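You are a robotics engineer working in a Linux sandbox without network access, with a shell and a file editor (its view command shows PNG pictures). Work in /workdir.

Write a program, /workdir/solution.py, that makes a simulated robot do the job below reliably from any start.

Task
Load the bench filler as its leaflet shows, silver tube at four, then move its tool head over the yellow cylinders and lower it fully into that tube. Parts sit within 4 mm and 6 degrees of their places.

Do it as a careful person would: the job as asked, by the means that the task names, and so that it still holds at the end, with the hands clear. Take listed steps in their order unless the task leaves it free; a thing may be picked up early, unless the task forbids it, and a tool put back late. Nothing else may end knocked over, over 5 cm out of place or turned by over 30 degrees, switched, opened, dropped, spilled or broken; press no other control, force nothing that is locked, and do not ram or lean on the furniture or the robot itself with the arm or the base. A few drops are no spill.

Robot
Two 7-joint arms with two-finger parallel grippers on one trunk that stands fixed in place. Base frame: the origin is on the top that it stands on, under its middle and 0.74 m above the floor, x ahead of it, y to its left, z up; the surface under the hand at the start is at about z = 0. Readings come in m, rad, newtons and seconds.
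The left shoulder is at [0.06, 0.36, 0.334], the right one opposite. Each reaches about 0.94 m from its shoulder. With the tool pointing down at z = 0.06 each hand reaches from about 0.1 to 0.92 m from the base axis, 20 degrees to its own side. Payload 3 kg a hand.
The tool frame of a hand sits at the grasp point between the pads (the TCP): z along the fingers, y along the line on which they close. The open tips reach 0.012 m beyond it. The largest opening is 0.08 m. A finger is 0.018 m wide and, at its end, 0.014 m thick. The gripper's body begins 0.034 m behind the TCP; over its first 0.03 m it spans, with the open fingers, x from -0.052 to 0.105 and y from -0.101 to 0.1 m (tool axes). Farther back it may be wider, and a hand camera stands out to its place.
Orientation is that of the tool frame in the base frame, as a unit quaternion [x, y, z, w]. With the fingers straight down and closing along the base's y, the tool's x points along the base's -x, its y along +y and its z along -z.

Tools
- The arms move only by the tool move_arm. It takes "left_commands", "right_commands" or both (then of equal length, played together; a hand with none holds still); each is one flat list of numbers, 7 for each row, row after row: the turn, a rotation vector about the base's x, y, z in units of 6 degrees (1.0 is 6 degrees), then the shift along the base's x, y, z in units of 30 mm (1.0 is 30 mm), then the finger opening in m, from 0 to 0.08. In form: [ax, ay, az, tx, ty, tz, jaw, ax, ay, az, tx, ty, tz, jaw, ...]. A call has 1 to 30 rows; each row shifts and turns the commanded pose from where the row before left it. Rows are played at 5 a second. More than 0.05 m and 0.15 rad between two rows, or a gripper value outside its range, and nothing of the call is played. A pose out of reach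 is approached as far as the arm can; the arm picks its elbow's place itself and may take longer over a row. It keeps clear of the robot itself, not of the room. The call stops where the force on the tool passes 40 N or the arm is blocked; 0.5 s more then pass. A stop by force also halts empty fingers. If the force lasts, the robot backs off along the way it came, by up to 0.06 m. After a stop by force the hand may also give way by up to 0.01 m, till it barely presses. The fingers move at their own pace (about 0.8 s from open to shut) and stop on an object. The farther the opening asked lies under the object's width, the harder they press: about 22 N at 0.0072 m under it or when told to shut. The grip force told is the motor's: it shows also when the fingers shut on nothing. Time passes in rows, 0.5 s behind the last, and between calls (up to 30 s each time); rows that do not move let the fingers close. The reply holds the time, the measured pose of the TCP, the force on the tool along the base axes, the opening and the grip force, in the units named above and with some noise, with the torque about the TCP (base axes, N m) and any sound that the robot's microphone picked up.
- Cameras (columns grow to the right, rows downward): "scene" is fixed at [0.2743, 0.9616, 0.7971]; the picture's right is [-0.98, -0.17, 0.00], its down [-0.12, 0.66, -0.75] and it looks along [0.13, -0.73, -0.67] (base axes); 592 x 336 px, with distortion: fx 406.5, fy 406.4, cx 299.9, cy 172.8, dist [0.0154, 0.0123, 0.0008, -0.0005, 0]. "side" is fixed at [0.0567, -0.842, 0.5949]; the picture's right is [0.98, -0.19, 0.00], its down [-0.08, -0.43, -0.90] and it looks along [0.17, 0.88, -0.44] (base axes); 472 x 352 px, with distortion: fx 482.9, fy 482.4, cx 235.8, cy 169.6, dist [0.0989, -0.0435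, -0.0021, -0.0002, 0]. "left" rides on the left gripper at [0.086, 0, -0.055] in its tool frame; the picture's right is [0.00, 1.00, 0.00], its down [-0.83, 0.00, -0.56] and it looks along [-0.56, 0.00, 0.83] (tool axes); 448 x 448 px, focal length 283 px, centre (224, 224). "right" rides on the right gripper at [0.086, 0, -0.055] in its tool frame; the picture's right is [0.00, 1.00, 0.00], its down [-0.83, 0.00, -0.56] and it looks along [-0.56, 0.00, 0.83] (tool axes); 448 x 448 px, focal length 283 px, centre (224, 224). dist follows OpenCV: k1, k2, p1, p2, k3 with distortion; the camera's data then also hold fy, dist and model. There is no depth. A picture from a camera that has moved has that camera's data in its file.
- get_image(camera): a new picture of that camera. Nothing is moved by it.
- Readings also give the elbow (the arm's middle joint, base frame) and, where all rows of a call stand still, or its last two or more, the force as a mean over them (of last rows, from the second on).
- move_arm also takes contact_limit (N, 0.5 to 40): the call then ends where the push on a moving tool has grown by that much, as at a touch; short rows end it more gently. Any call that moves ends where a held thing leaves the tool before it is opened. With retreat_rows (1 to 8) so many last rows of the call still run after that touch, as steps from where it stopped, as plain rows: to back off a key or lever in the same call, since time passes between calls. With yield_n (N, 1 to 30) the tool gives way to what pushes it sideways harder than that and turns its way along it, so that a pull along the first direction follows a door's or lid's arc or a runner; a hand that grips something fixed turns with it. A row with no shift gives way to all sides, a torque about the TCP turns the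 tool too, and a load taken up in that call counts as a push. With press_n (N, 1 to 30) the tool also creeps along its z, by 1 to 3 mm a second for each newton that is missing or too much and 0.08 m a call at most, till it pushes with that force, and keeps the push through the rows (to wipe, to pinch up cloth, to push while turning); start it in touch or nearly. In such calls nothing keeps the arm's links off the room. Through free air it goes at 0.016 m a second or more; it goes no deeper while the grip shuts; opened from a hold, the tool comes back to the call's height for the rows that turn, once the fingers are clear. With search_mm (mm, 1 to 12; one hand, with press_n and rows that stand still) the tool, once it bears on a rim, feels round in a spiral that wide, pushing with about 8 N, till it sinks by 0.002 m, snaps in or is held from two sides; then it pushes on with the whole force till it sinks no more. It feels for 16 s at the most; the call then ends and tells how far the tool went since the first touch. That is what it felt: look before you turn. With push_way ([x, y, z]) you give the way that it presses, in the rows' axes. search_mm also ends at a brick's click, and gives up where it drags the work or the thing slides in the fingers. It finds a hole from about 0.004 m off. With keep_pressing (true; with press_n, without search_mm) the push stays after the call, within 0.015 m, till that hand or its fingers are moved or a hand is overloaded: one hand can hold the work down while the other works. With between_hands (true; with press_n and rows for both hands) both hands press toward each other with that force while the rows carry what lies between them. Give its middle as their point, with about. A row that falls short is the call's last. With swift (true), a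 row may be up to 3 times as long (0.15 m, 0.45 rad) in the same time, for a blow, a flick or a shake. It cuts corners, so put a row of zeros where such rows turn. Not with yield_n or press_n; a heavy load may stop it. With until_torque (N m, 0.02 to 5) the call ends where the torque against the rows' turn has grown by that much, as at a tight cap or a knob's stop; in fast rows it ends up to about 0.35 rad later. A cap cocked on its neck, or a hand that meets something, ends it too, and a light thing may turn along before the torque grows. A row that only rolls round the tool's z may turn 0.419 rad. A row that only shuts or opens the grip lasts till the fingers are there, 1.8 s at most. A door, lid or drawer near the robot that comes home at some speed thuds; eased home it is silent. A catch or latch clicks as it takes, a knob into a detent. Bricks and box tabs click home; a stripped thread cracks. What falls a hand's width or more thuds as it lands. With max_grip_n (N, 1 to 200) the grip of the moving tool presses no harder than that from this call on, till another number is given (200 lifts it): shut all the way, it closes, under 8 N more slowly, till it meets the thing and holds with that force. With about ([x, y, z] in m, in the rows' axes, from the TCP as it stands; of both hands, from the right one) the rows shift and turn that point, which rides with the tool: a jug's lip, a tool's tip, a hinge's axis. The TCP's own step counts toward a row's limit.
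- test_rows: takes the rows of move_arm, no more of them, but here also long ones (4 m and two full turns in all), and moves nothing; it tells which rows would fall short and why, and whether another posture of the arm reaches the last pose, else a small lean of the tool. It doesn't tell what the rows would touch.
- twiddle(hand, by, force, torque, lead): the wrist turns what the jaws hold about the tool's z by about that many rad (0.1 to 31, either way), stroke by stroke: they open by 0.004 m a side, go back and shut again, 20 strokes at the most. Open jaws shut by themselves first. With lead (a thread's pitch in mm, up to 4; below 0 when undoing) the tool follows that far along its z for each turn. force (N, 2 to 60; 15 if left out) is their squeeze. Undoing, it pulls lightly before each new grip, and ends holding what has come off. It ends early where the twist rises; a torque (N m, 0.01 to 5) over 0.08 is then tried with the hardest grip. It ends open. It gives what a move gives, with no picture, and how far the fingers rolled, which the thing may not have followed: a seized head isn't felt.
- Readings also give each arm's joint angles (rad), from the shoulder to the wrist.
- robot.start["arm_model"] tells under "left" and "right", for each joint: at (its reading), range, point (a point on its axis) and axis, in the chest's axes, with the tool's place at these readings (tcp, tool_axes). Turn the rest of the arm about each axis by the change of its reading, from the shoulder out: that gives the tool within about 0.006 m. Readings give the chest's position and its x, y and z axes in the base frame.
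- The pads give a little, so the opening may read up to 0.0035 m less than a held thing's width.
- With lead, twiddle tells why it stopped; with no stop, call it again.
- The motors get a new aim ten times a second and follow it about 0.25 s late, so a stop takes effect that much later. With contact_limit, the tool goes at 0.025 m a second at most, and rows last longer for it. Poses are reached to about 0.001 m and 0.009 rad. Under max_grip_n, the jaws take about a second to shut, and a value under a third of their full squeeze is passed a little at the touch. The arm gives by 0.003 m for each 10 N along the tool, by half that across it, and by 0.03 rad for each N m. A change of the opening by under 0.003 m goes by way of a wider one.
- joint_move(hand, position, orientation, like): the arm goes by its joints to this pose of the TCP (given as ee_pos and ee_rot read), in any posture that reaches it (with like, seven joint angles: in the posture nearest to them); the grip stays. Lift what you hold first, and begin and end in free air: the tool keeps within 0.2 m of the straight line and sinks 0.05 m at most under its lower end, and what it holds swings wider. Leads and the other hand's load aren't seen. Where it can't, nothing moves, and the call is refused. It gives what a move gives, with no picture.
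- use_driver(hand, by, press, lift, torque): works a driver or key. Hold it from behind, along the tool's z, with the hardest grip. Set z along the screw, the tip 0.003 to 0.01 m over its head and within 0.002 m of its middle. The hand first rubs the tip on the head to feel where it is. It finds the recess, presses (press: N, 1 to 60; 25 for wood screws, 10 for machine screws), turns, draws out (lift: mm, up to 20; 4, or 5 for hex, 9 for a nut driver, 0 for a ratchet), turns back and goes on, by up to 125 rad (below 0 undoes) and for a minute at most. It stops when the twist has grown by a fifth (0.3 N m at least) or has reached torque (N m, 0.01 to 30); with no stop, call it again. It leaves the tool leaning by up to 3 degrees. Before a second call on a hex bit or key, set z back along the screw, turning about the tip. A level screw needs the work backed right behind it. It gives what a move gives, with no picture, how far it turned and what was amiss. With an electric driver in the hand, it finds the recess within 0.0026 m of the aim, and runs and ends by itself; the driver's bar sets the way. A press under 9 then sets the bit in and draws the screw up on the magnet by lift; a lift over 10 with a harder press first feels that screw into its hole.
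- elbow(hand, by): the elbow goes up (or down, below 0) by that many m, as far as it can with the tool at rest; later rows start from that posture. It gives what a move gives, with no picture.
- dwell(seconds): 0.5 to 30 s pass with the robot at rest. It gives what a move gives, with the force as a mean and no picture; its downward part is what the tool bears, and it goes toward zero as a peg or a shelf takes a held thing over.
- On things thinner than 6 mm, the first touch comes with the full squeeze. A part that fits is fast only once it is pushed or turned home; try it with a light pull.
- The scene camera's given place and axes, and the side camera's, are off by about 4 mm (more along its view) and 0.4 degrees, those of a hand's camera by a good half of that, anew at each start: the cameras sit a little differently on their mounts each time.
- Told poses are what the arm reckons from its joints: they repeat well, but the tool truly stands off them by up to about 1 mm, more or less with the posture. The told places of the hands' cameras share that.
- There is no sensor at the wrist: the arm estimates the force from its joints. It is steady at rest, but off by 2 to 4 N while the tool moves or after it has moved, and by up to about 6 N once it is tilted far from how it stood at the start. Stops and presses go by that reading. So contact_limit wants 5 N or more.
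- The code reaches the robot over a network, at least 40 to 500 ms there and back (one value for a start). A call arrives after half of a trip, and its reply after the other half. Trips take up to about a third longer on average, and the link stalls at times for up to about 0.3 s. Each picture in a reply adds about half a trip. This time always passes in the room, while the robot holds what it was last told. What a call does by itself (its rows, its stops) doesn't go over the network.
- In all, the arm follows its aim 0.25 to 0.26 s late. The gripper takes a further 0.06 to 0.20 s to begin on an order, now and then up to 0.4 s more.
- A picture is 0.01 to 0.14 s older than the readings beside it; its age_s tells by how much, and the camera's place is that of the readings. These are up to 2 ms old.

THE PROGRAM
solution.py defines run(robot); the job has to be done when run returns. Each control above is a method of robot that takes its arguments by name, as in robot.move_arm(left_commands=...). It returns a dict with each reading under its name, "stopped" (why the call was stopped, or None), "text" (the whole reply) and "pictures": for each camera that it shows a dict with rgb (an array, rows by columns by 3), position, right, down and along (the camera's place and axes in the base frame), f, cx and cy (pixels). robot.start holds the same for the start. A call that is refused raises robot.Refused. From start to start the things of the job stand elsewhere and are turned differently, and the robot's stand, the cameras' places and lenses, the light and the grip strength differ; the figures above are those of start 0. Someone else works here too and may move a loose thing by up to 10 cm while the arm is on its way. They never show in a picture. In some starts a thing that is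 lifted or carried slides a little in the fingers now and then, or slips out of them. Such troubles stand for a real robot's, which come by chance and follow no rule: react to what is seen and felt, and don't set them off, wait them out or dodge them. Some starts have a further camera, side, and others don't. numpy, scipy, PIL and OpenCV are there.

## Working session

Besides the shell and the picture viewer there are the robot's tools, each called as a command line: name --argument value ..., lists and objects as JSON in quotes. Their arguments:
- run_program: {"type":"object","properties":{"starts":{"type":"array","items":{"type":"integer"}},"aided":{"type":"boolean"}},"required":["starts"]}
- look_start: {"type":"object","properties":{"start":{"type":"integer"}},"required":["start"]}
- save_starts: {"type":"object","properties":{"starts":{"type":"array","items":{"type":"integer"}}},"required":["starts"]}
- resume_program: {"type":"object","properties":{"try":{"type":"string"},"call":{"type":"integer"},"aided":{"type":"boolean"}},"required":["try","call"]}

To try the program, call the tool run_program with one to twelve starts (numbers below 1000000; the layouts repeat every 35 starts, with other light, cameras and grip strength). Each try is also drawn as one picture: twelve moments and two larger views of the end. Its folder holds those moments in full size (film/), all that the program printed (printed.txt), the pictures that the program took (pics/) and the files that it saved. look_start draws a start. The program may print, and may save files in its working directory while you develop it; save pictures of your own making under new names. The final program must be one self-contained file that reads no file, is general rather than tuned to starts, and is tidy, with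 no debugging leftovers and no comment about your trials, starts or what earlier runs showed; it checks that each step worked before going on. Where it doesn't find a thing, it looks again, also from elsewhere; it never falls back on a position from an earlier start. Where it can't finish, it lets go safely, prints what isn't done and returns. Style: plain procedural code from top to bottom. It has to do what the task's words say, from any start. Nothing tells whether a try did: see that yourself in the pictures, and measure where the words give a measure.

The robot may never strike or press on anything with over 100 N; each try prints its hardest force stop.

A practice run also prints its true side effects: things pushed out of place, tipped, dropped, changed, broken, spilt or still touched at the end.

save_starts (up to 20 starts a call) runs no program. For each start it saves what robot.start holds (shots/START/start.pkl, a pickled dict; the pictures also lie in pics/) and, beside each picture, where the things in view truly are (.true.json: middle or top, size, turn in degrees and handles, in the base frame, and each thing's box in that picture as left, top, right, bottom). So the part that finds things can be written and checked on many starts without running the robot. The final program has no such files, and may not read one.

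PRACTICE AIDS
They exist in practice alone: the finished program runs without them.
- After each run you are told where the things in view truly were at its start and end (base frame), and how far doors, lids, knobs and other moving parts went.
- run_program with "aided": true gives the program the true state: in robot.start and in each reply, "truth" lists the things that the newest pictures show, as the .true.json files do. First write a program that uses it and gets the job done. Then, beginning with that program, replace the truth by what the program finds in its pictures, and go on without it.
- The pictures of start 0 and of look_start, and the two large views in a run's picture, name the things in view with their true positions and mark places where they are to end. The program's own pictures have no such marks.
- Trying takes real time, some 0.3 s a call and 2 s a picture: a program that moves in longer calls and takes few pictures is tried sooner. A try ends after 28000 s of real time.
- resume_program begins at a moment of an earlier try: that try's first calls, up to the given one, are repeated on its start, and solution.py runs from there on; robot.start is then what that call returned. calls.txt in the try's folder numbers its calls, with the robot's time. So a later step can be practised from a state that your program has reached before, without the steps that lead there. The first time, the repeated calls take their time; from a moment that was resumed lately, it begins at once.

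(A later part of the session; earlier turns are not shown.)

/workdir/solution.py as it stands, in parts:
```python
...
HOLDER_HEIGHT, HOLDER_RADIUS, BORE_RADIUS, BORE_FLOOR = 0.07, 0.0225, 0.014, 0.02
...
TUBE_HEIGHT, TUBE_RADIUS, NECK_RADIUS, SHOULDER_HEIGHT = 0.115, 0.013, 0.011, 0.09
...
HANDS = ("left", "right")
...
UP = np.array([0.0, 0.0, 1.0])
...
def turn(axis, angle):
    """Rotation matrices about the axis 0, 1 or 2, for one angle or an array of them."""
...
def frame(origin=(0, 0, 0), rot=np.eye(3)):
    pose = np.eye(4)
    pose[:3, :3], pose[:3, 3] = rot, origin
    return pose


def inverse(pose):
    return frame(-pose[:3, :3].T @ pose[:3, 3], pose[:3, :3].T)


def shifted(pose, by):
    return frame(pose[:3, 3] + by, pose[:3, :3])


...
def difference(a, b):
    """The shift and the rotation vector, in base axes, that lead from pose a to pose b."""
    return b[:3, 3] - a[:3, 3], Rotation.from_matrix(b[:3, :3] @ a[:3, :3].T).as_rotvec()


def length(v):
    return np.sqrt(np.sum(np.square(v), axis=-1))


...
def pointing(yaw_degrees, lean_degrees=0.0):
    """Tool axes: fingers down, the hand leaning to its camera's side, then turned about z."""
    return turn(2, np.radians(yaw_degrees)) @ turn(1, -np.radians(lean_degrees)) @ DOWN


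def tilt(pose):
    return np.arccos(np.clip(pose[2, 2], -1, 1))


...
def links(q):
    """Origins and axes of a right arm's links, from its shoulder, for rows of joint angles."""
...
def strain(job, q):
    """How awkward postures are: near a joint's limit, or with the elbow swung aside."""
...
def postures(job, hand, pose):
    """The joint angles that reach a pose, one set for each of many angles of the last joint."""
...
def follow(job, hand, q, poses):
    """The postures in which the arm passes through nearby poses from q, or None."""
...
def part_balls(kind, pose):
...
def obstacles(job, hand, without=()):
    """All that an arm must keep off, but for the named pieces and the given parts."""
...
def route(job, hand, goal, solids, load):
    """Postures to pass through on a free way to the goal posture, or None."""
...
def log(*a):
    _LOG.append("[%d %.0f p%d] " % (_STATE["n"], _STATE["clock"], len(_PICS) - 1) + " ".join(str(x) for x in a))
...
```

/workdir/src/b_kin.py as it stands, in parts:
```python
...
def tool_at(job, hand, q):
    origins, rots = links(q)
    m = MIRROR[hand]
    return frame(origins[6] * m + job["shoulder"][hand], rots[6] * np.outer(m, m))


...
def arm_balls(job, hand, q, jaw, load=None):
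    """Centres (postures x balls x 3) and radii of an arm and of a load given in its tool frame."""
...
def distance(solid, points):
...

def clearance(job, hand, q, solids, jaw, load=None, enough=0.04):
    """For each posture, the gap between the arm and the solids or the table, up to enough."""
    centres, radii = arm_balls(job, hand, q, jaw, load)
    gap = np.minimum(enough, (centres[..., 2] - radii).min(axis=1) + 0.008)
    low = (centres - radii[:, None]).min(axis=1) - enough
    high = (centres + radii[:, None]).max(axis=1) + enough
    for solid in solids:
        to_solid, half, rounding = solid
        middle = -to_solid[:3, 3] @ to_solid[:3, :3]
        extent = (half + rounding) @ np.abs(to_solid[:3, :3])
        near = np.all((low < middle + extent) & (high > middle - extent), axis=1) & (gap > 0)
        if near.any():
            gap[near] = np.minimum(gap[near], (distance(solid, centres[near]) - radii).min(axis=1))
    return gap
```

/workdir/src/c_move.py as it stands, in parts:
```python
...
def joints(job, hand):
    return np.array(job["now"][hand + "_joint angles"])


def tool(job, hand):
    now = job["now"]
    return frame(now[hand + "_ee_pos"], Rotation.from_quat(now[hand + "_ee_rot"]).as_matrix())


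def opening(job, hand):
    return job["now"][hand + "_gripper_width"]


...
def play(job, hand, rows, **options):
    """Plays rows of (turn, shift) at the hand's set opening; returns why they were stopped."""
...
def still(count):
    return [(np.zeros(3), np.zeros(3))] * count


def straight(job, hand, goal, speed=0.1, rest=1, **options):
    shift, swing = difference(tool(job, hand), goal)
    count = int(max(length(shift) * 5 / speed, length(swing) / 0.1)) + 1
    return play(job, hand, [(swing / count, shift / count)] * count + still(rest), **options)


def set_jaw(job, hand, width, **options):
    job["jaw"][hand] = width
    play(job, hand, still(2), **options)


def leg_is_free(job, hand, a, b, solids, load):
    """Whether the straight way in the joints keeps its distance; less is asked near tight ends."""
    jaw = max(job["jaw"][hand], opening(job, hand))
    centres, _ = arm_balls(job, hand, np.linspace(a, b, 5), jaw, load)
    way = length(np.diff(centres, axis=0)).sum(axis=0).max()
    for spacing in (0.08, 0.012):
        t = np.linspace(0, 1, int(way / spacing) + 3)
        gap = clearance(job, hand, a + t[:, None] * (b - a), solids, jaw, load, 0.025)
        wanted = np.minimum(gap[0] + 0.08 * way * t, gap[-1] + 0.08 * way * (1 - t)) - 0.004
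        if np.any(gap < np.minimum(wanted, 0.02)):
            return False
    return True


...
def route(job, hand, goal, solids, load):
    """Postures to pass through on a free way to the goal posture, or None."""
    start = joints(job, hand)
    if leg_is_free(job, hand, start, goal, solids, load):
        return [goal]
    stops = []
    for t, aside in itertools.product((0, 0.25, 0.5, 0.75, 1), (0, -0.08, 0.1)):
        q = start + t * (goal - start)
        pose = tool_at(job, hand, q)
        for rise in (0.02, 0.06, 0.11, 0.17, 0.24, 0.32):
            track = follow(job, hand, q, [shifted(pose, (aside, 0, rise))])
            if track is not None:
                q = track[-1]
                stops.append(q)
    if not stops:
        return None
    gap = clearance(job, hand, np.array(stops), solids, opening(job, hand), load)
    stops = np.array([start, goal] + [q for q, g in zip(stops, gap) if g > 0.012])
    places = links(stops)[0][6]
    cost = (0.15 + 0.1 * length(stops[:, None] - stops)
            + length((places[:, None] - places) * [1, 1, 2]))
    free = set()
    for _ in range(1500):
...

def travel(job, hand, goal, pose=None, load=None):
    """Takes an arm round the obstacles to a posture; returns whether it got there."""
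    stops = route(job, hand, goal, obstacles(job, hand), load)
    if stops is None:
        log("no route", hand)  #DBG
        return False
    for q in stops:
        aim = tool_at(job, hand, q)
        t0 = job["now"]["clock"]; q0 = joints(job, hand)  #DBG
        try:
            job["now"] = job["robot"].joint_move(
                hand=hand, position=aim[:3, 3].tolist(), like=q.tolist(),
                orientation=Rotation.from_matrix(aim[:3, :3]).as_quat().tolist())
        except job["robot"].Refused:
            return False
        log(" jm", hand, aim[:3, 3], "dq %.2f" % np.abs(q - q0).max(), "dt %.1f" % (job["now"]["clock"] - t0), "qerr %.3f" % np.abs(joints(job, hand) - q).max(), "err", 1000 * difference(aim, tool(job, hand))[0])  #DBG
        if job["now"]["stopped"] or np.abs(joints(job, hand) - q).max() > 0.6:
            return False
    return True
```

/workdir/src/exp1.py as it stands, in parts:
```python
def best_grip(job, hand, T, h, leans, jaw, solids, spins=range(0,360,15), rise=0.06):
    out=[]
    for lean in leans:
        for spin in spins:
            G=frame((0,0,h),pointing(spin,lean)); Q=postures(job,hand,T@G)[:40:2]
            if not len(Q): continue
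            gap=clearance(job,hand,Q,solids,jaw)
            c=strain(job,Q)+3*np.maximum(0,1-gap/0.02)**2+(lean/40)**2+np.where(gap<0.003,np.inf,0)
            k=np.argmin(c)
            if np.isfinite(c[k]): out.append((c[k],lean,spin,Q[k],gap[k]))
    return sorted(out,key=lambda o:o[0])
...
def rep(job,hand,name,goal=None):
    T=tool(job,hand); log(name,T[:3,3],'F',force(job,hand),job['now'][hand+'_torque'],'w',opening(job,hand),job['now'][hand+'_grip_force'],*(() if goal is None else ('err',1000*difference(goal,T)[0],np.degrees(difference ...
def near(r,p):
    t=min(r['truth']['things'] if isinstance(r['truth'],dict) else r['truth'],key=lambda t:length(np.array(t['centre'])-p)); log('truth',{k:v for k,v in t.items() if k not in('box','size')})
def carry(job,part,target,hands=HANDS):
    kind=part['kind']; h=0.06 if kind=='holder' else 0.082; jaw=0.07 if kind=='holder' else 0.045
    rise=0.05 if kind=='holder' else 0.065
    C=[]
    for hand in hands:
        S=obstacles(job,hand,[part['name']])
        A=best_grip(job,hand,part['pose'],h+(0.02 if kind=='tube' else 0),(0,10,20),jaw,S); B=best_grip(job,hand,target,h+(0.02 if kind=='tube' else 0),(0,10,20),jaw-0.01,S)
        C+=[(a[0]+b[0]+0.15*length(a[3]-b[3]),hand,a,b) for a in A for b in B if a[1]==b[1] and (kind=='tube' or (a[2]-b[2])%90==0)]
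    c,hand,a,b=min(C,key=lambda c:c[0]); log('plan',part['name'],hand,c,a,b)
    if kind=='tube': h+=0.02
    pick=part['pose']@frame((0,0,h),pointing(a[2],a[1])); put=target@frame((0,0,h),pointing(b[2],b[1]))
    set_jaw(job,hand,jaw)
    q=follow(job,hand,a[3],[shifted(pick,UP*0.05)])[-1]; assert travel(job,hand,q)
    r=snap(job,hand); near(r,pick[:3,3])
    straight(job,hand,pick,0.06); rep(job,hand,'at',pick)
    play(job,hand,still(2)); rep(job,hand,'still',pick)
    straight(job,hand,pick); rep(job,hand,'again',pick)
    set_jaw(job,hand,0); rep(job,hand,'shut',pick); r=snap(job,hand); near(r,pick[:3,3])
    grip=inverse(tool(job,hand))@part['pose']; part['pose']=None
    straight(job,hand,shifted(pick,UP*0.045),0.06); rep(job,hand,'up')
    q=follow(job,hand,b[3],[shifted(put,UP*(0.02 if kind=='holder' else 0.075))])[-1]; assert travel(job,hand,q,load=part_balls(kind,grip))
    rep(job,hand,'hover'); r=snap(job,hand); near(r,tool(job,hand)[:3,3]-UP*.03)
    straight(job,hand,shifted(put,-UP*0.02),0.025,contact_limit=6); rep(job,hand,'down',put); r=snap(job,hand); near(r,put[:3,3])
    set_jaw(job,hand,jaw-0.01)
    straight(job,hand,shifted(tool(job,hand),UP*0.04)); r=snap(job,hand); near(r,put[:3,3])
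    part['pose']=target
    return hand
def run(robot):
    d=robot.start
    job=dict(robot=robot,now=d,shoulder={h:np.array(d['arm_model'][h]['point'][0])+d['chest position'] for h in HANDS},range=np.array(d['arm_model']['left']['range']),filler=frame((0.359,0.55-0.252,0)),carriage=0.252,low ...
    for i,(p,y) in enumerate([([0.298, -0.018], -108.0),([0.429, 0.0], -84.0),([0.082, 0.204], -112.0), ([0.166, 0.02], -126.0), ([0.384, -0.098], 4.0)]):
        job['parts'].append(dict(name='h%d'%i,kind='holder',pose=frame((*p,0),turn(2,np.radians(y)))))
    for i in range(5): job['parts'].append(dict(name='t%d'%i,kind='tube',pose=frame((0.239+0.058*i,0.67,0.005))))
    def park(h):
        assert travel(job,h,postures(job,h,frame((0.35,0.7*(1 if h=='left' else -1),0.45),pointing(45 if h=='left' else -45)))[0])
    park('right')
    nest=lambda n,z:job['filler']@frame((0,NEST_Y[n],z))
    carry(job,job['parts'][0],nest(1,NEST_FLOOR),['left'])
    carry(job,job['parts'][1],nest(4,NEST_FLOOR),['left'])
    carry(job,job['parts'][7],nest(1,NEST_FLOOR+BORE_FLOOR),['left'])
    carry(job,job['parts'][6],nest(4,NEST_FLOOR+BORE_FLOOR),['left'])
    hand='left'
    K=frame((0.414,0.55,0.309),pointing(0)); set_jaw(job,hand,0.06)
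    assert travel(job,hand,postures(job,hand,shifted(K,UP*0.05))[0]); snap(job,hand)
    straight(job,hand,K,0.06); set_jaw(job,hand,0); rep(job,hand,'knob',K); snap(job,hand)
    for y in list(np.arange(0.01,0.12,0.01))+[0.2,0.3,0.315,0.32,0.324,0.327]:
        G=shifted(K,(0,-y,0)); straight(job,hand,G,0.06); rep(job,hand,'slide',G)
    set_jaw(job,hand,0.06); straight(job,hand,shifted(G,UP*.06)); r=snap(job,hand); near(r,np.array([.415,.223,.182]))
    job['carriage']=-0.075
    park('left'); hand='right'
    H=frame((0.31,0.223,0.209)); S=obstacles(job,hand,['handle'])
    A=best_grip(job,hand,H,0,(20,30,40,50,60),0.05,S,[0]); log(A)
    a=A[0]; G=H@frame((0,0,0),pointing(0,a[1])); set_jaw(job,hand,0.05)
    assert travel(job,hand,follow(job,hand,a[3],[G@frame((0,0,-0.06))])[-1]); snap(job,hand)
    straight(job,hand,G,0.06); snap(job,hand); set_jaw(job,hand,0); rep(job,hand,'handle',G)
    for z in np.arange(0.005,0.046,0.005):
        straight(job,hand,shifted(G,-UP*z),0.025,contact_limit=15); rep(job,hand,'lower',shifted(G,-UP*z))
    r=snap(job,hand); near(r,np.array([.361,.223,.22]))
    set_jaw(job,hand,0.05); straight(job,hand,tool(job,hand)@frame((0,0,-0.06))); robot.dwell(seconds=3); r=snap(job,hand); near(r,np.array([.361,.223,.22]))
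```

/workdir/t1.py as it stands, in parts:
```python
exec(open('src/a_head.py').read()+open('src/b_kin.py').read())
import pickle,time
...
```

```bash
cd /workdir; python3 - <<'E'
s=open('src/b_kin.py').read()
a=s.index('def clearance')
s=s[:a]+'''def gaps(centres, radii, solids, enough=0.03):
    """For each set of balls, its gap to the solids and the table, up to enough."""
    gap = np.minimum(enough, (centres[..., 2] - radii).min(axis=1) + 0.008)
    low = (centres - radii[:, None]).min(axis=1) - enough
    high = (centres + radii[:, None]).max(axis=1) + enough
    for solid in solids:
        to_solid, half, rounding = solid
        middle = -to_solid[:3, 3] @ to_solid[:3, :3]
        extent = (half + rounding) @ np.abs(to_solid[:3, :3])
        near = np.all((low < middle + extent) & (high > middle - extent), axis=1) & (gap > -0.01)
        if near.any():
            gap[near] = np.minimum(gap[near], (distance(solid, centres[near]) - radii).min(axis=1))
    return gap


def clearance(job, hand, q, solids, jaw, load=None, sweep=None):
    """The arm's gap in each posture, also while it is shifted from there by the sweep."""
    centres, radii = arm_balls(job, hand, q, jaw, load)
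    gap = gaps(centres, radii, solids)
    if sweep is not None:
        for share in np.linspace(0, 1, int(length(sweep) / 0.03) + 2)[1:]:
            free = gap > 0
            if free.any():
                gap[free] = np.minimum(gap[free], gaps(centres[free] + share * sweep, radii, solids))
    return gap


'''
open('src/b_kin.py','w').write(s)
s=open('src/c_move.py').read()
s=s.replace("solids, jaw, load, 0.025)","solids, jaw, load)")
a=s.index('def straight');b=s.index('def set_jaw')
s=s[:a]+'''def straight(job, hand, goal, speed=0.1, rest=0, **options):
    """Moves the tool on a straight line; returns why it was stopped, or None."""
    shift, swing = difference(job["aim"][hand], goal)
    count = int(max(length(shift) * 5 / speed, length(swing) / 0.08)) + 1
    stopped = play(job, hand, [(swing / count, shift / count)] * count + still(rest), **options)
    short = length(difference(tool(job, hand), goal)[0]) > 0.008
    job["aim"][hand] = tool(job, hand) if stopped or short else goal
    return stopped


def settle(job, hand, goal, speed=0.05):
    """Moves the tool to a pose in free air and takes out what the arm falls short by."""
    for attempt in range(3):
        shift, swing = difference(tool(job, hand), goal)
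        if length(shift) < 0.00035 and length(swing) < 0.004:
            break
        aim = job["aim"][hand]
        if length(shift) > 0.004 and attempt == 0:
            aim = goal
        else:
            aim = frame(aim[:3, 3] + shift, Rotation.from_rotvec(swing).as_matrix() @ aim[:3, :3])
        if straight(job, hand, aim, speed):
            return False
        log("  settle", 1000 * difference(goal, tool(job, hand))[0], np.degrees(difference(goal, tool(job, hand))[1]).round(2))  #DBG
    return length(difference(tool(job, hand), goal)[0]) < 0.002


'''+s[b:]
s=s.replace('''        if job["now"]["stopped"] or np.abs(joints(job, hand) - q).max() > 0.6:
            return False
''','''        failed = job["now"]["stopped"] or length(difference(tool(job, hand), aim)[0]) > 0.008
        job["aim"][hand] = tool(job, hand) if failed else aim
        if failed:
            return False
''').replace("goal, pose=None, load=None","goal, load=None")
open('src/c_move.py','w').write(s)
s=open('src/exp1.py').read()
s=s.replace("clearance(job,hand,Q,solids,jaw)","clearance(job,hand,Q,solids,jaw,sweep=UP*rise)").replace("jaw-0.01,S)","jaw-0.01,S,rise=0.03 if kind=='holder' else 0.075)").replace("0.05,S,[0])","0.05,S,[0],0)")
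s=s.replace("    def park(h):","    job['aim']={h:tool(job,h) for h in HANDS}\n    def park(h):")
s=s.replace("straight(job,hand,pick); rep","settle(job,hand,pick); rep").replace("rep(job,hand,'hover');","settle(job,hand,tool_at(job,hand,q)); rep(job,hand,'hover');").replace("UP*0.04)); r=snap","UP*0.03)); r=snap")
s=s.replace("hand,c,a,b)","hand,c,a[1:4],a[4],b[1:4],b[4])").replace("{k:v for k,v in t.items() if k not in('box','size')}","[v for k,v in t.items() if k not in('box','size')]")
open('src/exp1.py','w').write(s)
E
cat src/{a_head,b_kin,c_move,exp1,dbg}.py > solution.py
```

```text
(no output)
```

run_program --starts '[3]' --aided true

```text
start 3: the program ran to its end; ended at 21 s after 13 calls; force stops 0; side effects: bf cylinder2 is still touched; picture: runs/006_start3/film.png
truly, at the start (base frame, m): small yellow cylinder middle [0.082, 0.204, 0.035], turned -112.0 degrees; short black tube middle [0.239, 0.67, 0.063], turned -90.0 degrees; small yellow cylinder middle [0.166, 0.02, 0.035], turned -126.0 degrees; short black tube middle [0.471, 0.67, 0.063], turned -90.0 degrees; small yellow cylinder middle [0.298, -0.018, 0.035], turned -108.0 degrees; short black tube middle [0.355, 0.67, 0.063], turned -90.0 degrees; small yellow cylinder middle [0.384, -0.098, 0.035], turned 4.0 degrees; short silver tube middle [0.297, 0.67, 0.063], turned -90.0 degrees; small yellow cylinder middle [0.429, 0.0, 0.035], turned -84.0 degrees; short black tube middle [0.413, 0.67, 0.063], turned -90.0 degrees; filler tool head middle [0.361, 0.55, 0.249], slid to 0.0 (shut 0.0, open 0.04); filler carriage middle [0.415, 0.55, 0.182], slid to 0.0 (shut 0.0, open 0.407); filler leaflet middle [0.606, 0.164, 0.133], turned -88.0 degrees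; hose chart middle [0.624, -0.44, 0.133], turned -90.0 degrees; yellow hose plug middle [0.375, -0.19, 0.008], turned -90.0 degrees; yellow hose plug middle [0.375, -0.27, 0.008], turned -90.0 degrees
truly, at the end (base frame, m): small yellow cylinder middle [0.082, 0.204, 0.035], turned -112.0 degrees; short black tube middle [0.239, 0.67, 0.063], turned -90.0 degrees; small yellow cylinder middle [0.166, 0.02, 0.035], turned -126.0 degrees; short black tube middle [0.471, 0.67, 0.063], turned -90.0 degrees; small yellow cylinder middle [0.298, -0.018, 0.08], turned -108.0 degrees; short black tube middle [0.355, 0.67, 0.063], turned -90.0 degrees; small yellow cylinder middle [0.384, -0.098, 0.035], turned 4.0 degrees; short silver tube middle [0.297, 0.67, 0.063], turned -90.0 degrees; small yellow cylinder middle [0.429, 0.0, 0.035], turned -84.0 degrees; short black tube middle [0.413, 0.67, 0.063], turned -90.0 degrees; yellow hose plug middle [0.375, -0.19, 0.008], turned -90.0 degrees; yellow air hose middle [0.27, -0.231, 0.003]; yellow hose plug middle [0.375, -0.27, 0.008], turned -90.0 degrees; filler leaflet middle [0.606, 0.164, 0.133], turned -88.0 degrees
truly, parts that move: filler tool head slides from 0 (shut) to 40 (open) mm: 0 at the start, 0 to 0 on the way, 0 at the end; filler carriage slides from 0 (shut) to 407 (open) mm: 0 at the start, 0 to 0 on the way, 0 at the end
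 recent call last):
  File "solution.py", line 621, in run
    _run(_Proxy(robot))
    ~~~~^^^^^^^^^^^^^^^
  File "solution.py", line 565, in run
    carry(job,job['parts'][0],nest(1,NEST_FLOOR),['left'])
    ~~~~~^^^^^^^^^^^^^^^^^^^^^^^^^^^^^^^^^^^^^^^^^^^^^^^^^
  File "solution.py", line 547, in carry
    q=follow(job,hand,b[3],[shifted(put,UP*(0.02 if kind=='holder' else 0.075))])[-1]; assert travel(job,hand,q,load=part_balls(kind,grip))
                                                                                              ~~~~~~^^^^^^^^^^^^^^^^^^^^^^^^^^^^^^^^^^^^^^^
AssertionError
```

```bash
cd /workdir; cat $(ls -d runs/* | tail -1)/log.txt | cut -c1-250 | sed 's/  */ /g'
```

```text
[1 3 p-1] jm right [ 0.35 -0.7 0.45] dq 0.99 dt 3.3 qerr 0.006 err [0.7 0.9 0.3]
[1 3 p-1] plan h0 left 2.6931882287650937 (20, 30, array([ 0.5331, 0.3773, 0.3862, 2.7147, -0.0941, -0.2365, -0.3937])) 0.027785530563661124 (20, 30, array([ 1.4388, 0.5278, -1.2186, 2.8531, 2.1622, 0.2798, -1.2976])) 0.012546232250852381
[3 8 p-1] jm left [ 0.298 -0.018 0.11 ] dq 1.27 dt 2.9 qerr 0.008 err [-0.4035 -0.5184 0.4057]
[4 8 p0] truth ['small yellow cylinder', [0.298, -0.018, 0.035], -108.0, 0, [0.0, 0.07]]
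[5 11 p0] at [ 0.2978 -0.0178 0.0595] F [ 0.9 -1.1 0.3] [0.04, 0.23, -0.17] w 0.07 0.0 err [-0.2 0.2 -0.5] [-0.07 0.04 -0.06]
[6 12 p0] still [ 0.2978 -0.0177 0.0598] F [ 1. -1.5 0. ] [0.05, 0.22, -0.17] w 0.07 0.0 err [-0.2 0.3 -0.2] [-0.05 -0.12 -0.03]
[7 13 p0] settle [-0.2 0.3 -0.2] [-0.05 -0.12 -0.03]
[8 14 p0] settle [-0.4 -0.9 -0.1] [-0.05 -0.12 -0.03]
[9 15 p0] settle [0.6 0.6 0.4] [-0.1 0.36 -0.11]
[9 15 p0] again [ 0.2986 -0.0174 0.0604] F [ 0.1 -1.4 -1.2] [0.16, -0.02, -0.13] w 0.07 0.0 err [0.6 0.6 0.4] [-0.1 0.36 -0.11]
[10 17 p0] shut [ 0.2986 -0.0175 0.0604] F [ 0. -1.4 -0.8] [0.19, 0.0, -0.14] w 0.0445 31.0 err [0.6 0.5 0.4] [-0.1 0.36 -0.11]
[11 17 p1] truth ['small yellow cylinder', [0.299, -0.018, 0.035], -108.0, 0, [0.0, 0.07]]
[12 19 p1] up [ 0.298 -0.0177 0.1051] F [ 1.4 -1.1 -1.3] [0.0, 0.16, -0.16] w 0.0445 30.3
[12 19 p1] REFUSED joint_move it found no way there; nothing moved
[12 19 p1] Traceback (most recent call last):
 File "solution.py", line 621, in run
 _run(_Proxy(robot))
 ~~~~^^^^^^^^^^^^^^^
 File "solution.py", line 565, in run
 carry(job,job['parts'][0],nest(1,NEST_FLOOR),['left'])
 ~~~~~^^^^^^^^^^^^^^^^^^^^^^^^^^^^^^^^^^^^^^^^^^^^^^^^^
 File "solution.py", line 547, in carry
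 q=follow(job,hand,b[3],[shifted(put,UP*(0.02 if kind=='holder' else 0.075))])[-1]; assert travel(job,hand,q,load=part_balls(kind,grip))
 ~~~~~~^^^^^^^^^^^^^^^^^^^^^^^^^^^^^^^^^^^^^^^
AssertionError

[12 19 p1] cpu 2
```

```bash
cd /workdir; python3 - <<'E'
s=open('src/exp1.py').read()
a=s.index("    park('right')")
s=s[:a]+'''    hand='left'; job['jaw']['left']=0
    def jm(q,name):
        aim=tool_at(job,hand,q)
        try:
            t0=job['now']['clock']
            job['now']=robot.joint_move(hand=hand, position=aim[:3, 3].tolist(), like=q.tolist(),orientation=Rotation.from_matrix(aim[:3, :3]).as_quat().tolist()); job['aim'][hand]=aim
            log(name,'ok',aim[:3,3],joints(job,hand),'%.1f'%(job['now']['clock']-t0),clearance(job,hand,q,obstacles(job,hand,['h0']),0.045))
        except robot.Refused: log(name,'no',aim[:3,3],q,clearance(job,hand,q,obstacles(job,hand,['h0']),0.045))
    T=tool(job,hand)
    for z in (0.15,0.1,0.09,0.08,0.075,0.07,0.065):
        jm(follow(job,hand,joints(job,hand),[frame((0.298,-0.018,z),T[:3,:3])])[-1],'z')
    straight(job,hand,frame((0.298,-0.018,0.14),T[:3,:3]))
    for y in (0.148,0.298,0.373):
      for z in (0.14,0.096,0.14):
        jm(postures(job,hand,frame((0.359,y,z),pointing(0,0)))[0],'n')
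    b=np.array([ 1.4388, 0.5278, -1.2186, 2.8531, 2.1622, 0.2798, -1.2976]);B=tool_at(job,hand,b)
    for dy,z in ((-0.08,0.06),(-0.04,0.04),(-0.02,0.04),(0,0.04),(0,0.02)):
        t=follow(job,hand,b,[shifted(B,(0,dy,z))])
        if t is not None: jm(t[-1],'b')
'''
open('src/exp2.py','w').write(s)
E
cat src/{a_head,b_kin,c_move,exp2,dbg}.py > solution.py; cat runs/006_start3/calls.txt | cut -c1-100
```

```text
1 3.3 s joint_move
2 5.6 s move_arm
3 8.5 s joint_move
4 8.8 s get_image
5 10.9 s move_arm
6 12.1 s move_arm
7 13.1 s move_arm
8 14.1 s move_arm
9 15.2 s move_arm
10 17.3 s move_arm
11 17.6 s get_image
12 19.4 s move_arm
```

resume_program --try "runs/006_start3" --call 12 --aided true

```text
start 3: the program ran to its end; ended at 46 s after 22 calls; force stops 0; side effects: bf cylinder2 is still touched; picture: runs/007_start3/film.png
truly, at the start (base frame, m): small yellow cylinder middle [0.082, 0.204, 0.035], turned -112.0 degrees; short black tube middle [0.239, 0.67, 0.063], turned -90.0 degrees; small yellow cylinder middle [0.166, 0.02, 0.035], turned -126.0 degrees; short black tube middle [0.471, 0.67, 0.063], turned -90.0 degrees; small yellow cylinder middle [0.298, -0.018, 0.035], turned -108.0 degrees; short black tube middle [0.355, 0.67, 0.063], turned -90.0 degrees; small yellow cylinder middle [0.384, -0.098, 0.035], turned 4.0 degrees; short silver tube middle [0.297, 0.67, 0.063], turned -90.0 degrees; small yellow cylinder middle [0.429, 0.0, 0.035], turned -84.0 degrees; short black tube middle [0.413, 0.67, 0.063], turned -90.0 degrees; filler tool head middle [0.361, 0.55, 0.249], slid to 0.0 (shut 0.0, open 0.04); filler carriage middle [0.415, 0.55, 0.182], slid to 0.0 (shut 0.0, open 0.407); filler leaflet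 middle [0.606, 0.164, 0.133], turned -88.0 degrees; hose chart middle [0.624, -0.44, 0.133], turned -90.0 degrees; yellow hose plug middle [0.375, -0.19, 0.008], turned -90.0 degrees; yellow hose plug middle [0.375, -0.27, 0.008], turned -90.0 degrees
truly, at the end (base frame, m): small yellow cylinder middle [0.082, 0.204, 0.035], turned -112.0 degrees; short black tube middle [0.239, 0.67, 0.063], turned -90.0 degrees; small yellow cylinder middle [0.166, 0.02, 0.035], turned -126.0 degrees; short black tube middle [0.471, 0.67, 0.063], turned -90.0 degrees; small yellow cylinder middle [0.351, 0.298, 0.116], turned -32.0 degrees; short black tube middle [0.355, 0.67, 0.063], turned -90.0 degrees; small yellow cylinder middle [0.384, -0.098, 0.035], turned 4.0 degrees; short silver tube middle [0.297, 0.67, 0.063], turned -90.0 degrees; small yellow cylinder middle [0.429, 0.0, 0.035], turned -84.0 degrees; short black tube middle [0.413, 0.67, 0.063], turned -90.0 degrees; filler carriage middle [0.415, 0.55, 0.182], slid to 0.0 (shut 0.0, open 0.407); filler tool head middle [0.361, 0.55, 0.249], slid to 0.0 (shut 0.0, open 0.04); filler leaflet middle [0.606, 0.164, 0.133], turned -88.0 degrees
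truly, parts that move: filler tool head slides from 0 (shut) to 40 (open) mm: 0 at the start, 0 to 0 on the way, 0 at the end; filler carriage slides from 0 (shut) to 407 (open) mm: 0 at the start, 0 to 0 on the way, 0 at the end
```

```bash
cd /workdir; cat $(ls -d runs/* | tail -1)/log.txt | cut -c1-250 | sed 's/  */ /g'
```

```text
[1 22 p-1] z ok [ 0.298 -0.018 0.15 ] [-0.543 0.182 1.44 2.768 -0.213 0.047 -0.281] 2.3 [0.03]
[2 24 p-1] z ok [ 0.298 -0.018 0.1 ] [ 0.264 0.25 0.637 2.749 -0.183 -0.119 -0.316] 2.4 [0.03]
[3 25 p-1] z ok [ 0.298 -0.018 0.09 ] [ 0.351 0.279 0.552 2.742 -0.166 -0.148 -0.332] 1.1 [0.03]
[4 26 p-1] z ok [ 0.298 -0.018 0.08 ] [ 0.422 0.312 0.483 2.733 -0.148 -0.178 -0.351] 1.1 [0.03]
[5 27 p-1] z ok [ 0.298 -0.018 0.075] [ 0.45 0.328 0.457 2.728 -0.14 -0.192 -0.358] 1.1 [0.03]
[6 28 p-1] z ok [ 0.298 -0.018 0.07 ] [ 0.473 0.344 0.435 2.723 -0.133 -0.204 -0.367] 1.1 [0.03]
[7 30 p-1] z ok [ 0.298 -0.018 0.065] [ 0.496 0.361 0.414 2.719 -0.124 -0.22 -0.375] 1.1 [0.03]
[9 34 p-1] n ok [0.359 0.148 0.14 ] [ 0.393 -0.14 0.243 2.833 0.063 0.447 0.578] 2.9 [0.03]
[10 36 p-1] n ok [0.359 0.148 0.096] [ 0.365 0.028 0.246 2.829 -0.017 0.284 0.628] 1.4 [0.029]
[11 37 p-1] n ok [0.359 0.148 0.14 ] [ 0.38 -0.141 0.255 2.834 0.086 0.445 0.555] 1.3 [0.03]
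[12 40 p-1] n ok [0.359 0.298 0.14 ] [-0.885 -0.956 1.398 2.909 1.243 1.012 -0.614] 3.1 [-0.0079]
[13 42 p-1] n ok [0.359 0.298 0.096] [-1.026 -0.625 1.578 2.901 1.251 0.661 -0.627] 1.6 [0.029]
[14 43 p-1] n ok [0.359 0.298 0.14 ] [-0.885 -0.956 1.398 2.911 1.25 1.014 -0.616] 1.6 [-0.0079]
[14 43 p-1] REFUSED joint_move it found no way there; nothing moved
[14 43 p-1] n no [0.359 0.373 0.14 ] [ 1.0525 -1.1068 -1.4307 2.9198 -1.327 1.1493 0.8115] [0.0079]
[14 43 p-1] REFUSED joint_move it found no way there; nothing moved
[14 43 p-1] n no [0.359 0.373 0.096] [ 1.1624 -0.6823 -1.5736 2.9149 -1.3035 0.7126 0.8115] [0.0143]
[14 43 p-1] REFUSED joint_move it found no way there; nothing moved
[14 43 p-1] n no [0.359 0.373 0.14 ] [ 1.0525 -1.1068 -1.4307 2.9198 -1.327 1.1493 0.8115] [0.0079]
[14 43 p-1] REFUSED joint_move it found no way there; nothing moved
[14 43 p-1] b no [0.359 0.368 0.136] [ 2.2073 0.108 -1.827 2.7854 2.3405 -0.2375 -1.4594] [0.03]
[14 43 p-1] REFUSED joint_move it found no way there; nothing moved
[14 43 p-1] b no [0.359 0.408 0.116] [ 1.8128 0.2057 -1.5108 2.8635 2.0925 -0.0633 -1.2486] [0.03]
[14 43 p-1] REFUSED joint_move it found no way there; nothing moved
[14 43 p-1] b no [0.359 0.4279 0.116 ] [ 1.7807 0.2181 -1.553 2.8724 2.0506 -0.0276 -1.2743] [0.0282]
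[14 43 p-1] REFUSED joint_move it found no way there; nothing moved
[14 43 p-1] b no [0.3589 0.448 0.116 ] [ 1.7309 0.2363 -1.5773 2.8789 2.0003 0.013 -1.2894] [0.0102]
[14 43 p-1] REFUSED joint_move it found no way there; nothing moved
[14 43 p-1] b no [0.3589 0.448 0.0959] [ 1.5361 0.4019 -1.3476 2.8705 2.0779 0.1695 -1.283 ] [0.0172]
[14 43 p-1] cpu 0
```

```bash
cd /workdir; python3 - <<'E'
s=open('src/exp2.py').read()
a=s.index("    T=tool(job,hand)\n    for z in")
s=s[:a]+'''    job['parts'][0]['pose']=None
    b=np.array([1.5361, 0.4019, -1.3476, 2.8705, 2.0779, 0.1695, -1.283]);B=tool_at(job,hand,b)
    load=part_balls('holder',inverse(frame((0,0,0.06),pointing(30,20))))
    R=route(job,hand,b,obstacles(job,hand),load); log(R,[tool_at(job,hand,q)[:3,3] for q in R])
    for g in R:
        a=joints(job,hand)
        for t in np.linspace(0,1,7)[1:]: jm(a+t*(g-a),'t')
    def tr(G):
        sh,sw=difference(job['aim'][hand],G)
        r=robot.test_rows(left_commands=[*np.degrees(sw)/6,*sh/0.03,0.0]); log({k:v for k,v in r.items() if k not in('truth','pictures')})
    tr(B); tr(shifted(B,(-0.1,-0.1,0))); tr(frame((0.359,0.373,0.1),pointing(0,0))); tr(frame((0.359,0.373,0.1),pointing(170,0)))
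'''
open('src/exp2.py','w').write(s)
E
cat src/{a_head,b_kin,c_move,exp2,dbg}.py > solution.py
```

```text
(no output)
```

resume_program --try "runs/006_start3" --call 12 --aided true

```text
start 3: the program ran to its end; ended at 62 s after 34 calls; force stops 0; side effects: bf cylinder2 is still touched; picture: runs/008_start3/film.png
truly, at the start (base frame, m): small yellow cylinder middle [0.082, 0.204, 0.035], turned -112.0 degrees; short black tube middle [0.239, 0.67, 0.063], turned -90.0 degrees; small yellow cylinder middle [0.166, 0.02, 0.035], turned -126.0 degrees; short black tube middle [0.471, 0.67, 0.063], turned -90.0 degrees; small yellow cylinder middle [0.298, -0.018, 0.035], turned -108.0 degrees; short black tube middle [0.355, 0.67, 0.063], turned -90.0 degrees; small yellow cylinder middle [0.384, -0.098, 0.035], turned 4.0 degrees; short silver tube middle [0.297, 0.67, 0.063], turned -90.0 degrees; small yellow cylinder middle [0.429, 0.0, 0.035], turned -84.0 degrees; short black tube middle [0.413, 0.67, 0.063], turned -90.0 degrees; filler tool head middle [0.361, 0.55, 0.249], slid to 0.0 (shut 0.0, open 0.04); filler carriage middle [0.415, 0.55, 0.182], slid to 0.0 (shut 0.0, open 0.407); filler leaflet middle [0.606, 0.164, 0.133], turned -88.0 degrees; hose chart middle [0.624, -0.44, 0.133], turned -90.0 degrees; yellow hose plug middle [0.375, -0.19, 0.008], turned -90.0 degrees; yellow hose plug middle [0.375, -0.27, 0.008], turned -90.0 degrees
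truly, at the end (base frame, m): small yellow cylinder middle [0.082, 0.204, 0.035], turned -112.0 degrees; short black tube middle [0.239, 0.67, 0.063], turned -90.0 degrees; small yellow cylinder middle [0.166, 0.02, 0.035], turned -126.0 degrees; short black tube middle [0.471, 0.67, 0.063], turned -90.0 degrees; small yellow cylinder middle [0.359, 0.449, 0.071], turned -1.0 degrees; short black tube middle [0.355, 0.67, 0.063], turned -90.0 degrees; small yellow cylinder middle [0.384, -0.098, 0.035], turned 4.0 degrees; short silver tube middle [0.297, 0.67, 0.063], turned -90.0 degrees; small yellow cylinder middle [0.429, 0.0, 0.035], turned -84.0 degrees; short black tube middle [0.413, 0.67, 0.063], turned -90.0 degrees; filler carriage middle [0.415, 0.55, 0.182], slid to 0.0 (shut 0.0, open 0.407); filler tool head middle [0.361, 0.55, 0.249], slid to 0.0 (shut 0.0, open 0.04); filler leaflet middle [0.606, 0.164, 0.133], turned -88.0 degrees
truly, parts that move: filler tool head slides from 0 (shut) to 40 (open) mm: 0 at the start, 0 to 0 on the way, 0 at the end; filler carriage slides from 0 (shut) to 407 (open) mm: 0 at the start, 0 to 0 on the way, 0 at the end
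```

```bash
cd /workdir; cat $(ls -d runs/* | tail -1)/log.txt | cut -c1-900 | sed 's/  */ /g'
```

```text
[0 0 p-1] [array([ 0.5857, -0.7477, 0.2326, 2.8889, 0.2425, 0.8796, -0.2619]), array([ 2.7007, 0.8139, -2.3782, 2.807 , 0.5499, 1.0188, -0.5607]), array([ 2.2802, 0.7235, -1.9969, 2.998 , 0.9509, 0.6253, -0.5677]), array([ 2.0687, 0.4379, -1.7465, 2.9867, 1.0228, 0.3196, -0.6084]), array([ 1.5361, 0.4019, -1.3476, 2.8705, 2.0779, 0.1695, -1.283 ])] [array([0.2855, 0.1233, 0.284 ]), array([0.3825, 0.2732, 0.2696]), array([0.3706, 0.3863, 0.1655]), array([0.3706, 0.3863, 0.1155]), array([0.3589, 0.448 , 0.0959])]
[1 22 p-1] t ok [0.3202 0.0157 0.125 ] [ 0.215 0.072 0.663 2.777 -0.141 0.059 -0.281] 2.3 [0.03]
[2 23 p-1] t ok [0.3342 0.0457 0.1541] [ 0.333 -0.093 0.538 2.8 -0.04 0.222 -0.297] 1.2 [0.03]
[3 24 p-1] t ok [0.3379 0.0719 0.188 ] [ 0.365 -0.262 0.499 2.82 0.054 0.393 -0.3 ] 1.3 [0.03]
[4 26 p-1] t ok [0.3306 0.0937 0.2225] [ 0.457 -0.422 0.389 2.843 0.103 0.557 -0.283] 1.4 [0.03]
[5 27 p-1] t ok [0.3127 0.1108 0.2549] [ 0.527 -0.583 0.305 2.864 0.161 0.717 -0.262] 1.3 [0.03]
[6 28 p-1] t ok [0.2855 0.1233 0.284 ] [ 0.581 -0.752 0.237 2.889 0.244 0.883 -0.265] 1.3 [0.03]
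[7 30 p-1] t ok [0.253 0.1186 0.2158] [ 0.915 -0.489 -0.18 2.873 0.307 0.913 -0.325] 1.7 [0.03]
[8 32 p-1] t ok [0.2253 0.1476 0.1396] [ 1.236 -0.223 -0.581 2.862 0.365 0.934 -0.384] 1.6 [0.03]
[9 33 p-1] t ok [0.225 0.2085 0.0871] [ 1.447 0.023 -0.88 2.848 0.382 0.949 -0.405] 1.7 [0.03]
[10 35 p-1] t ok [0.2678 0.2712 0.0864] [ 1.986 0.281 -1.504 2.833 0.431 0.974 -0.452] 1.9 [0.03]
[11 37 p-1] t ok [0.3361 0.2966 0.1504] [ 2.318 0.585 -1.908 2.813 0.532 1.014 -0.541] 1.7 [0.03]
[12 38 p-1] t ok [0.3825 0.2732 0.2696] [ 2.592 0.897 -2.278 2.794 0.658 1.086 -0.653] 1.7 [0.03]
[13 40 p-1] t ok [0.3868 0.2893 0.2496] [ 2.522 0.883 -2.217 2.826 0.728 1.025 -0.658] 1.1 [0.03]
[14 41 p-1] t ok [0.389 0.3068 0.2301] [ 2.461 0.862 -2.161 2.859 0.791 0.951 -0.651] 1.2 [0.03]
[15 42 p-1] t ok [0.3885 0.3255 0.2119] [ 2.412 0.834 -2.115 2.892 0.829 0.876 -0.628] 1.2 [0.03]
[16 43 p-1] t ok [0.3853 0.3452 0.1949] [ 2.365 0.799 -2.07 2.925 0.873 0.798 -0.609] 1.1 [0.03]
[17 44 p-1] t ok [0.3793 0.3656 0.1794] [ 2.325 0.766 -2.032 2.965 0.927 0.712 -0.599] 1.3 [0.03]
[18 46 p-1] t ok [0.3706 0.3863 0.1655] [ 2.264 0.749 -1.976 2.993 0.974 0.649 -0.579] 1.2 [0.0274]
[19 47 p-1] t ok [0.371 0.3888 0.1564] [ 2.218 0.717 -1.923 2.99 1.014 0.613 -0.611] 1.2 [0.0267]
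[20 48 p-1] t ok [0.3709 0.3902 0.1469] [ 2.189 0.66 -1.883 2.988 1.005 0.553 -0.602] 1.1 [0.0266]
[21 49 p-1] t ok [0.3708 0.3906 0.138 ] [ 2.152 0.614 -1.843 2.985 1.023 0.503 -0.613] 1.1 [0.0287]
[22 50 p-1] t ok [0.3706 0.3901 0.1297] [ 2.124 0.559 -1.81 2.985 1.019 0.445 -0.609] 1.1 [0.03]
[23 51 p-1] t ok [0.3705 0.3886 0.1222] [ 2.093 0.511 -1.77 2.983 1.04 0.393 -0.62 ] 1.2 [0.03]
[24 52 p-1] t ok [0.3706 0.3863 0.1155] [ 2.066 0.449 -1.744 2.985 1.049 0.33 -0.63 ] 1.1 [0.03]
[25 54 p-1] t ok [0.3744 0.3984 0.1145] [ 1.977 0.449 -1.681 2.965 1.225 0.312 -0.745] 1.3 [0.03]
[26 55 p-1] t ok [0.3759 0.4099 0.1123] [ 1.888 0.436 -1.613 2.946 1.396 0.281 -0.853] 1.3 [0.0228]
[27 56 p-1] t ok [0.375 0.4213 0.1094] [ 1.808 0.426 -1.559 2.93 1.543 0.257 -0.946] 1.3 [0.0155]
[28 58 p-1] t ok [0.3718 0.4319 0.1057] [ 1.716 0.422 -1.484 2.911 1.724 0.227 -1.058] 1.3 [0.0128]
[29 59 p-1] t ok [0.3663 0.441 0.1013] [ 1.634 0.426 -1.419 2.894 1.881 0.213 -1.147] 1.3 [0.0155]
[30 60 p-1] t ok [0.3589 0.448 0.0959] [ 1.56 0.426 -1.36 2.88 2.049 0.188 -1.237] 1.4 [0.0172]
[31 60 p-1] {'stopped': None, 'text': 'every row is in reach', 'every row is in reach': ''}
[32 60 p-1] {'stopped': None, 'text': "left hand would fall short: row 1 (row 1: the arm would meet the robot's body; short by 0.088 m and 0.0 rad; no clear posture reaches the last pose from here; it does with the tool turned by [0.052, 0.244, 0.07] rad about the base axes)", 'left hand would fall short': "row 1 (row 1: the arm would meet the robot's body; short by 0.088 m and 0.0 rad; no clear posture reaches the last pose from here; it does with the tool turned by [0.052, 0.244, 0.07] rad about the base axes)"}
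[33 60 p-1] {'stopped': None, 'text': 'every row is in reach', 'every row is in reach': ''}
[34 60 p-1] {'stopped': None, 'text': 'every row is in reach', 'every row is in reach': ''}
[34 60 p-1] cpu 1
```

```bash
cd /workdir; python3 - <<'E'
s=open('src/c_move.py').read()
s=s.replace('''    jaw = max(job["jaw"][hand], opening(job, hand))
''','''    path = links(np.linspace(a, b, 9))[0][6]
    bow = length(path - np.linspace(path[0], path[-1], 9)).max()
    if bow > (0.15 if load is None else 0.05) or path[:, 2].min() < path[[0, -1], 2].min() - 0.03:
        return False
    jaw = max(job["jaw"][hand], opening(job, hand))
''')
a=s.index("    for t, aside in itertools.product((0, 0.25");b=s.index("    if not stops")
s=s[:a]+'''    first = tool_at(job, hand, start)
    shift, swing = difference(first, tool_at(job, hand, goal))
    for t, aside in itertools.product(np.linspace(0, 1, 7), (0, -0.08, 0.1)):
        q = start + t * (goal - start)
        pose = frame(first[:3, 3] + t * shift,
                     Rotation.from_rotvec(t * swing).as_matrix() @ first[:3, :3])
        if length(difference(pose, tool_at(job, hand, q))[1]) > 0.8:
            pose[:3, :3] = tool_at(job, hand, q)[:3, :3]
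        for rise in (0, 0.03, 0.07, 0.12, 0.18, 0.24, 0.32):
            track = follow(job, hand, q, [shifted(pose, (aside, 0, rise))])
            if track is not None:
                q = track[-1]
                stops.append(q)
'''+s[b:]
open('src/c_move.py','w').write(s)
s=open('src/exp1.py').read()
a=s.index("    C=[]\n");b=s.index("    set_jaw(job,hand,jaw)")
s=s[:a]+'''    t0=time.process_time(); plan=plan_pick(job,part,target,hands); hand=plan['hand']; pick=plan['pose']; log('t',time.process_time()-t0); a=[0,0,0,plan['q']]
'''+s[b:]
s=s.replace("    q=follow(job,hand,b[3],","    put,qb=plan_put(job,hand,part,grip,target)\n    q=follow(job,hand,qb,")
s=s.replace("    play(job,hand,still(2)); rep(job,hand,'still',pick)\n    settle(job,hand,pick); rep(job,hand,'again',pick)\n","")
open('src/exp1.py','w').write(s)
E
cat > src/d_plan.py <<'E'
# ---------------------------------------------------------------- choosing grips

GRIP_HEIGHT = {"holder": 0.058, "tube": 0.102}
WIDTH = {"holder": 2 * HOLDER_RADIUS, "tube": 2 * NECK_RADIUS}
PICK_JAW = {"holder": 0.068, "tube": 0.042}
PUT_JAW = {"holder": 0.06, "tube": 0.04}
PICK_RISE = {"holder": 0.045, "tube": 0.045}
PUT_RISE = {"holder": 0.03, "tube": 0.07}
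SPINS = np.arange(0, 360, 15)
SYMMETRY = {"holder": 90, "tube": 15}


def stances(job, hand, poses, solids, jaw, sweep):
    """Free postures for any of the tool poses: for each, the pose's index, its angles, its cost."""
    index, found = [], []
    for k, pose in enumerate(poses):
        q = postures(job, hand, pose)
        q = q[strain(job, q) < strain(job, q[:1]) + 1.5]
        q = q[np.sort(np.unique(np.round(q[:, [2, 4]] / 0.45), axis=0, return_index=True)[1])][:12]
        index += [k] * len(q)
        found.append(q)
    index, q = np.array(index, int), np.vstack(found)
    if not len(q):
        return index, q, np.zeros(0)
    gap = clearance(job, hand, q, solids, jaw, sweep=sweep)
    cost = strain(job, q) + 4 * np.maximum(0, 1 - gap / 0.02) ** 2
    free = gap > 0.002
    return index[free], q[free], cost[free]


def plan_pick(job, part, target, hands=HANDS):
    """The easiest hand, tool pose and posture to take a part so that it can go to the target."""
    kind, options = part["kind"], []
    leans = (-20, -10, 0, 10, 20) if tilt(part["pose"]) < 0.5 else (-75, -65, 35, 45, 55)
    for hand, lean in itertools.product(hands, leans):
        solids = obstacles(job, hand, [part["name"]])
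        grips = [frame(UP * GRIP_HEIGHT[kind], pointing(spin, lean)) for spin in SPINS]
        i, from_q, from_cost = stances(job, hand, part["pose"] @ grips, solids,
                                       PICK_JAW[kind], UP * PICK_RISE[kind])
        if not len(i):
            continue
        j, to_q, to_cost = stances(job, hand, target @ grips, solids,
                                   PUT_JAW[kind], UP * PUT_RISE[kind])
        if not len(j):
            continue
        onward = to_cost + 0.3 * length(from_q[:, None] - to_q)
        onward[(SPINS[i, None] - SPINS[j]) % SYMMETRY[kind] != 0] = np.inf
        cost = from_cost + onward.min(axis=1) + min(abs(lean), 30) / 80
        options += [(cost[k], hand, part["pose"] @ grips[i[k]], from_q[k], lean)
                    for k in np.argsort(cost)[:5] if np.isfinite(cost[k])]
    for cost, hand, pose, q, lean in sorted(options, key=lambda option: option[0]):
        track = follow(job, hand, q, [shifted(pose, UP * PICK_RISE[kind] * s) for s in (0.5, 1)])
        if track is not None:
            log("pick plan", part["name"], hand, "cost %.2f" % cost, "lean", lean, "yaw %.0f" % np.degrees(np.arctan2(-pose[0, 1], pose[1, 1])), q.round(2))  #DBG
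            return {"hand": hand, "pose": pose, "q": q, "hover": track[-1], "cost": cost}
    return None


def plan_put(job, hand, part, grip, target):
    """The easiest tool pose and posture that bring a held part to the target."""
    kind = part["kind"]
    poses = [target @ frame(rot=turn(2, np.radians(spin))) @ inverse(grip)
             for spin in range(0, 360, SYMMETRY[kind])]
    index, q, cost = stances(job, hand, poses, obstacles(job, hand, [part["name"]]),
                             PUT_JAW[kind], UP * PUT_RISE[kind])
    for k in np.argsort(cost + 0.3 * length(q - joints(job, hand))):
        pose = poses[index[k]]
        track = follow(job, hand, q[k], [shifted(pose, UP * PUT_RISE[kind] * s) for s in (0.5, 1)])
        if track is not None:
            log("put plan cost %.2f" % cost[k], "yaw %.0f" % np.degrees(np.arctan2(-pose[0, 1], pose[1, 1])), q[k].round(2))  #DBG
            return pose, q[k]
    return None


E
cat src/{a_head,b_kin,c_move,d_plan,exp1,dbg}.py > solution.py
```

```text
(no output)
```

run_program --starts '[3]' --aided true

```text
start 3: the program ran to its end; ended at 37 s after 23 calls; force stops 0; side effects: none; picture: runs/009_start3/film.png
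truly, at the start (base frame, m): small yellow cylinder middle [0.082, 0.204, 0.035], turned -112.0 degrees; short black tube middle [0.239, 0.67, 0.063], turned -90.0 degrees; small yellow cylinder middle [0.166, 0.02, 0.035], turned -126.0 degrees; short black tube middle [0.471, 0.67, 0.063], turned -90.0 degrees; small yellow cylinder middle [0.298, -0.018, 0.035], turned -108.0 degrees; short black tube middle [0.355, 0.67, 0.063], turned -90.0 degrees; small yellow cylinder middle [0.384, -0.098, 0.035], turned 4.0 degrees; short silver tube middle [0.297, 0.67, 0.063], turned -90.0 degrees; small yellow cylinder middle [0.429, 0.0, 0.035], turned -84.0 degrees; short black tube middle [0.413, 0.67, 0.063], turned -90.0 degrees; filler tool head middle [0.361, 0.55, 0.249], slid to 0.0 (shut 0.0, open 0.04); filler carriage middle [0.415, 0.55, 0.182], slid to 0.0 (shut 0.0, open 0.407); filler leaflet middle [0.606, 0.164, 0.133], turned -88.0 degrees; hose chart middle [0.624, -0.44, 0.133], turned -90.0 degrees; yellow hose plug middle [0.375, -0.19, 0.008], turned -90.0 degrees; yellow hose plug middle [0.375, -0.27, 0.008], turned -90.0 degrees
truly, at the end (base frame, m): small yellow cylinder middle [0.082, 0.204, 0.035], turned -112.0 degrees; short black tube middle [0.239, 0.67, 0.063], turned -90.0 degrees; small yellow cylinder middle [0.166, 0.02, 0.035], turned -126.0 degrees; short black tube middle [0.471, 0.67, 0.063], turned -90.0 degrees; small yellow cylinder middle [0.36, 0.447, 0.051], turned 90.0 degrees; short black tube middle [0.355, 0.67, 0.063], turned -90.0 degrees; small yellow cylinder middle [0.384, -0.098, 0.035], turned 4.0 degrees; short silver tube middle [0.297, 0.67, 0.063], turned -90.0 degrees; small yellow cylinder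 middle [0.429, 0.0, 0.035], turned -84.0 degrees; short black tube middle [0.413, 0.67, 0.063], turned -90.0 degrees; filler carriage middle [0.415, 0.55, 0.182], slid to 0.0 (shut 0.0, open 0.407); filler tool head middle [0.361, 0.55, 0.249], slid to 0.0 (shut 0.0, open 0.04); filler leaflet middle [0.606, 0.164, 0.133], turned -88.0 degrees
truly, parts that move: filler tool head slides from 0 (shut) to 40 (open) mm: 0 at the start, 0 to 0 on the way, 0 at the end; filler carriage slides from 0 (shut) to 407 (open) mm: 0 at the start, 0 to 0 on the way, 0 at the end
Traceback (most recent call last):
  File "solution.py", line 696, in run
    _run(_Proxy(robot))
    ~~~~^^^^^^^^^^^^^^^
  File "solution.py", line 641, in run
    carry(job,job['parts'][1],nest(4,NEST_FLOOR),['left'])
    ~~~~~^^^^^^^^^^^^^^^^^^^^^^^^^^^^^^^^^^^^^^^^^^^^^^^^^
  File "solution.py", line 615, in carry
    q=follow(job,hand,a[3],[shifted(pick,UP*0.05)])[-1]; assert travel(job,hand,q)
                                                                ~~~~~~^^^^^^^^^^^^
AssertionError
```

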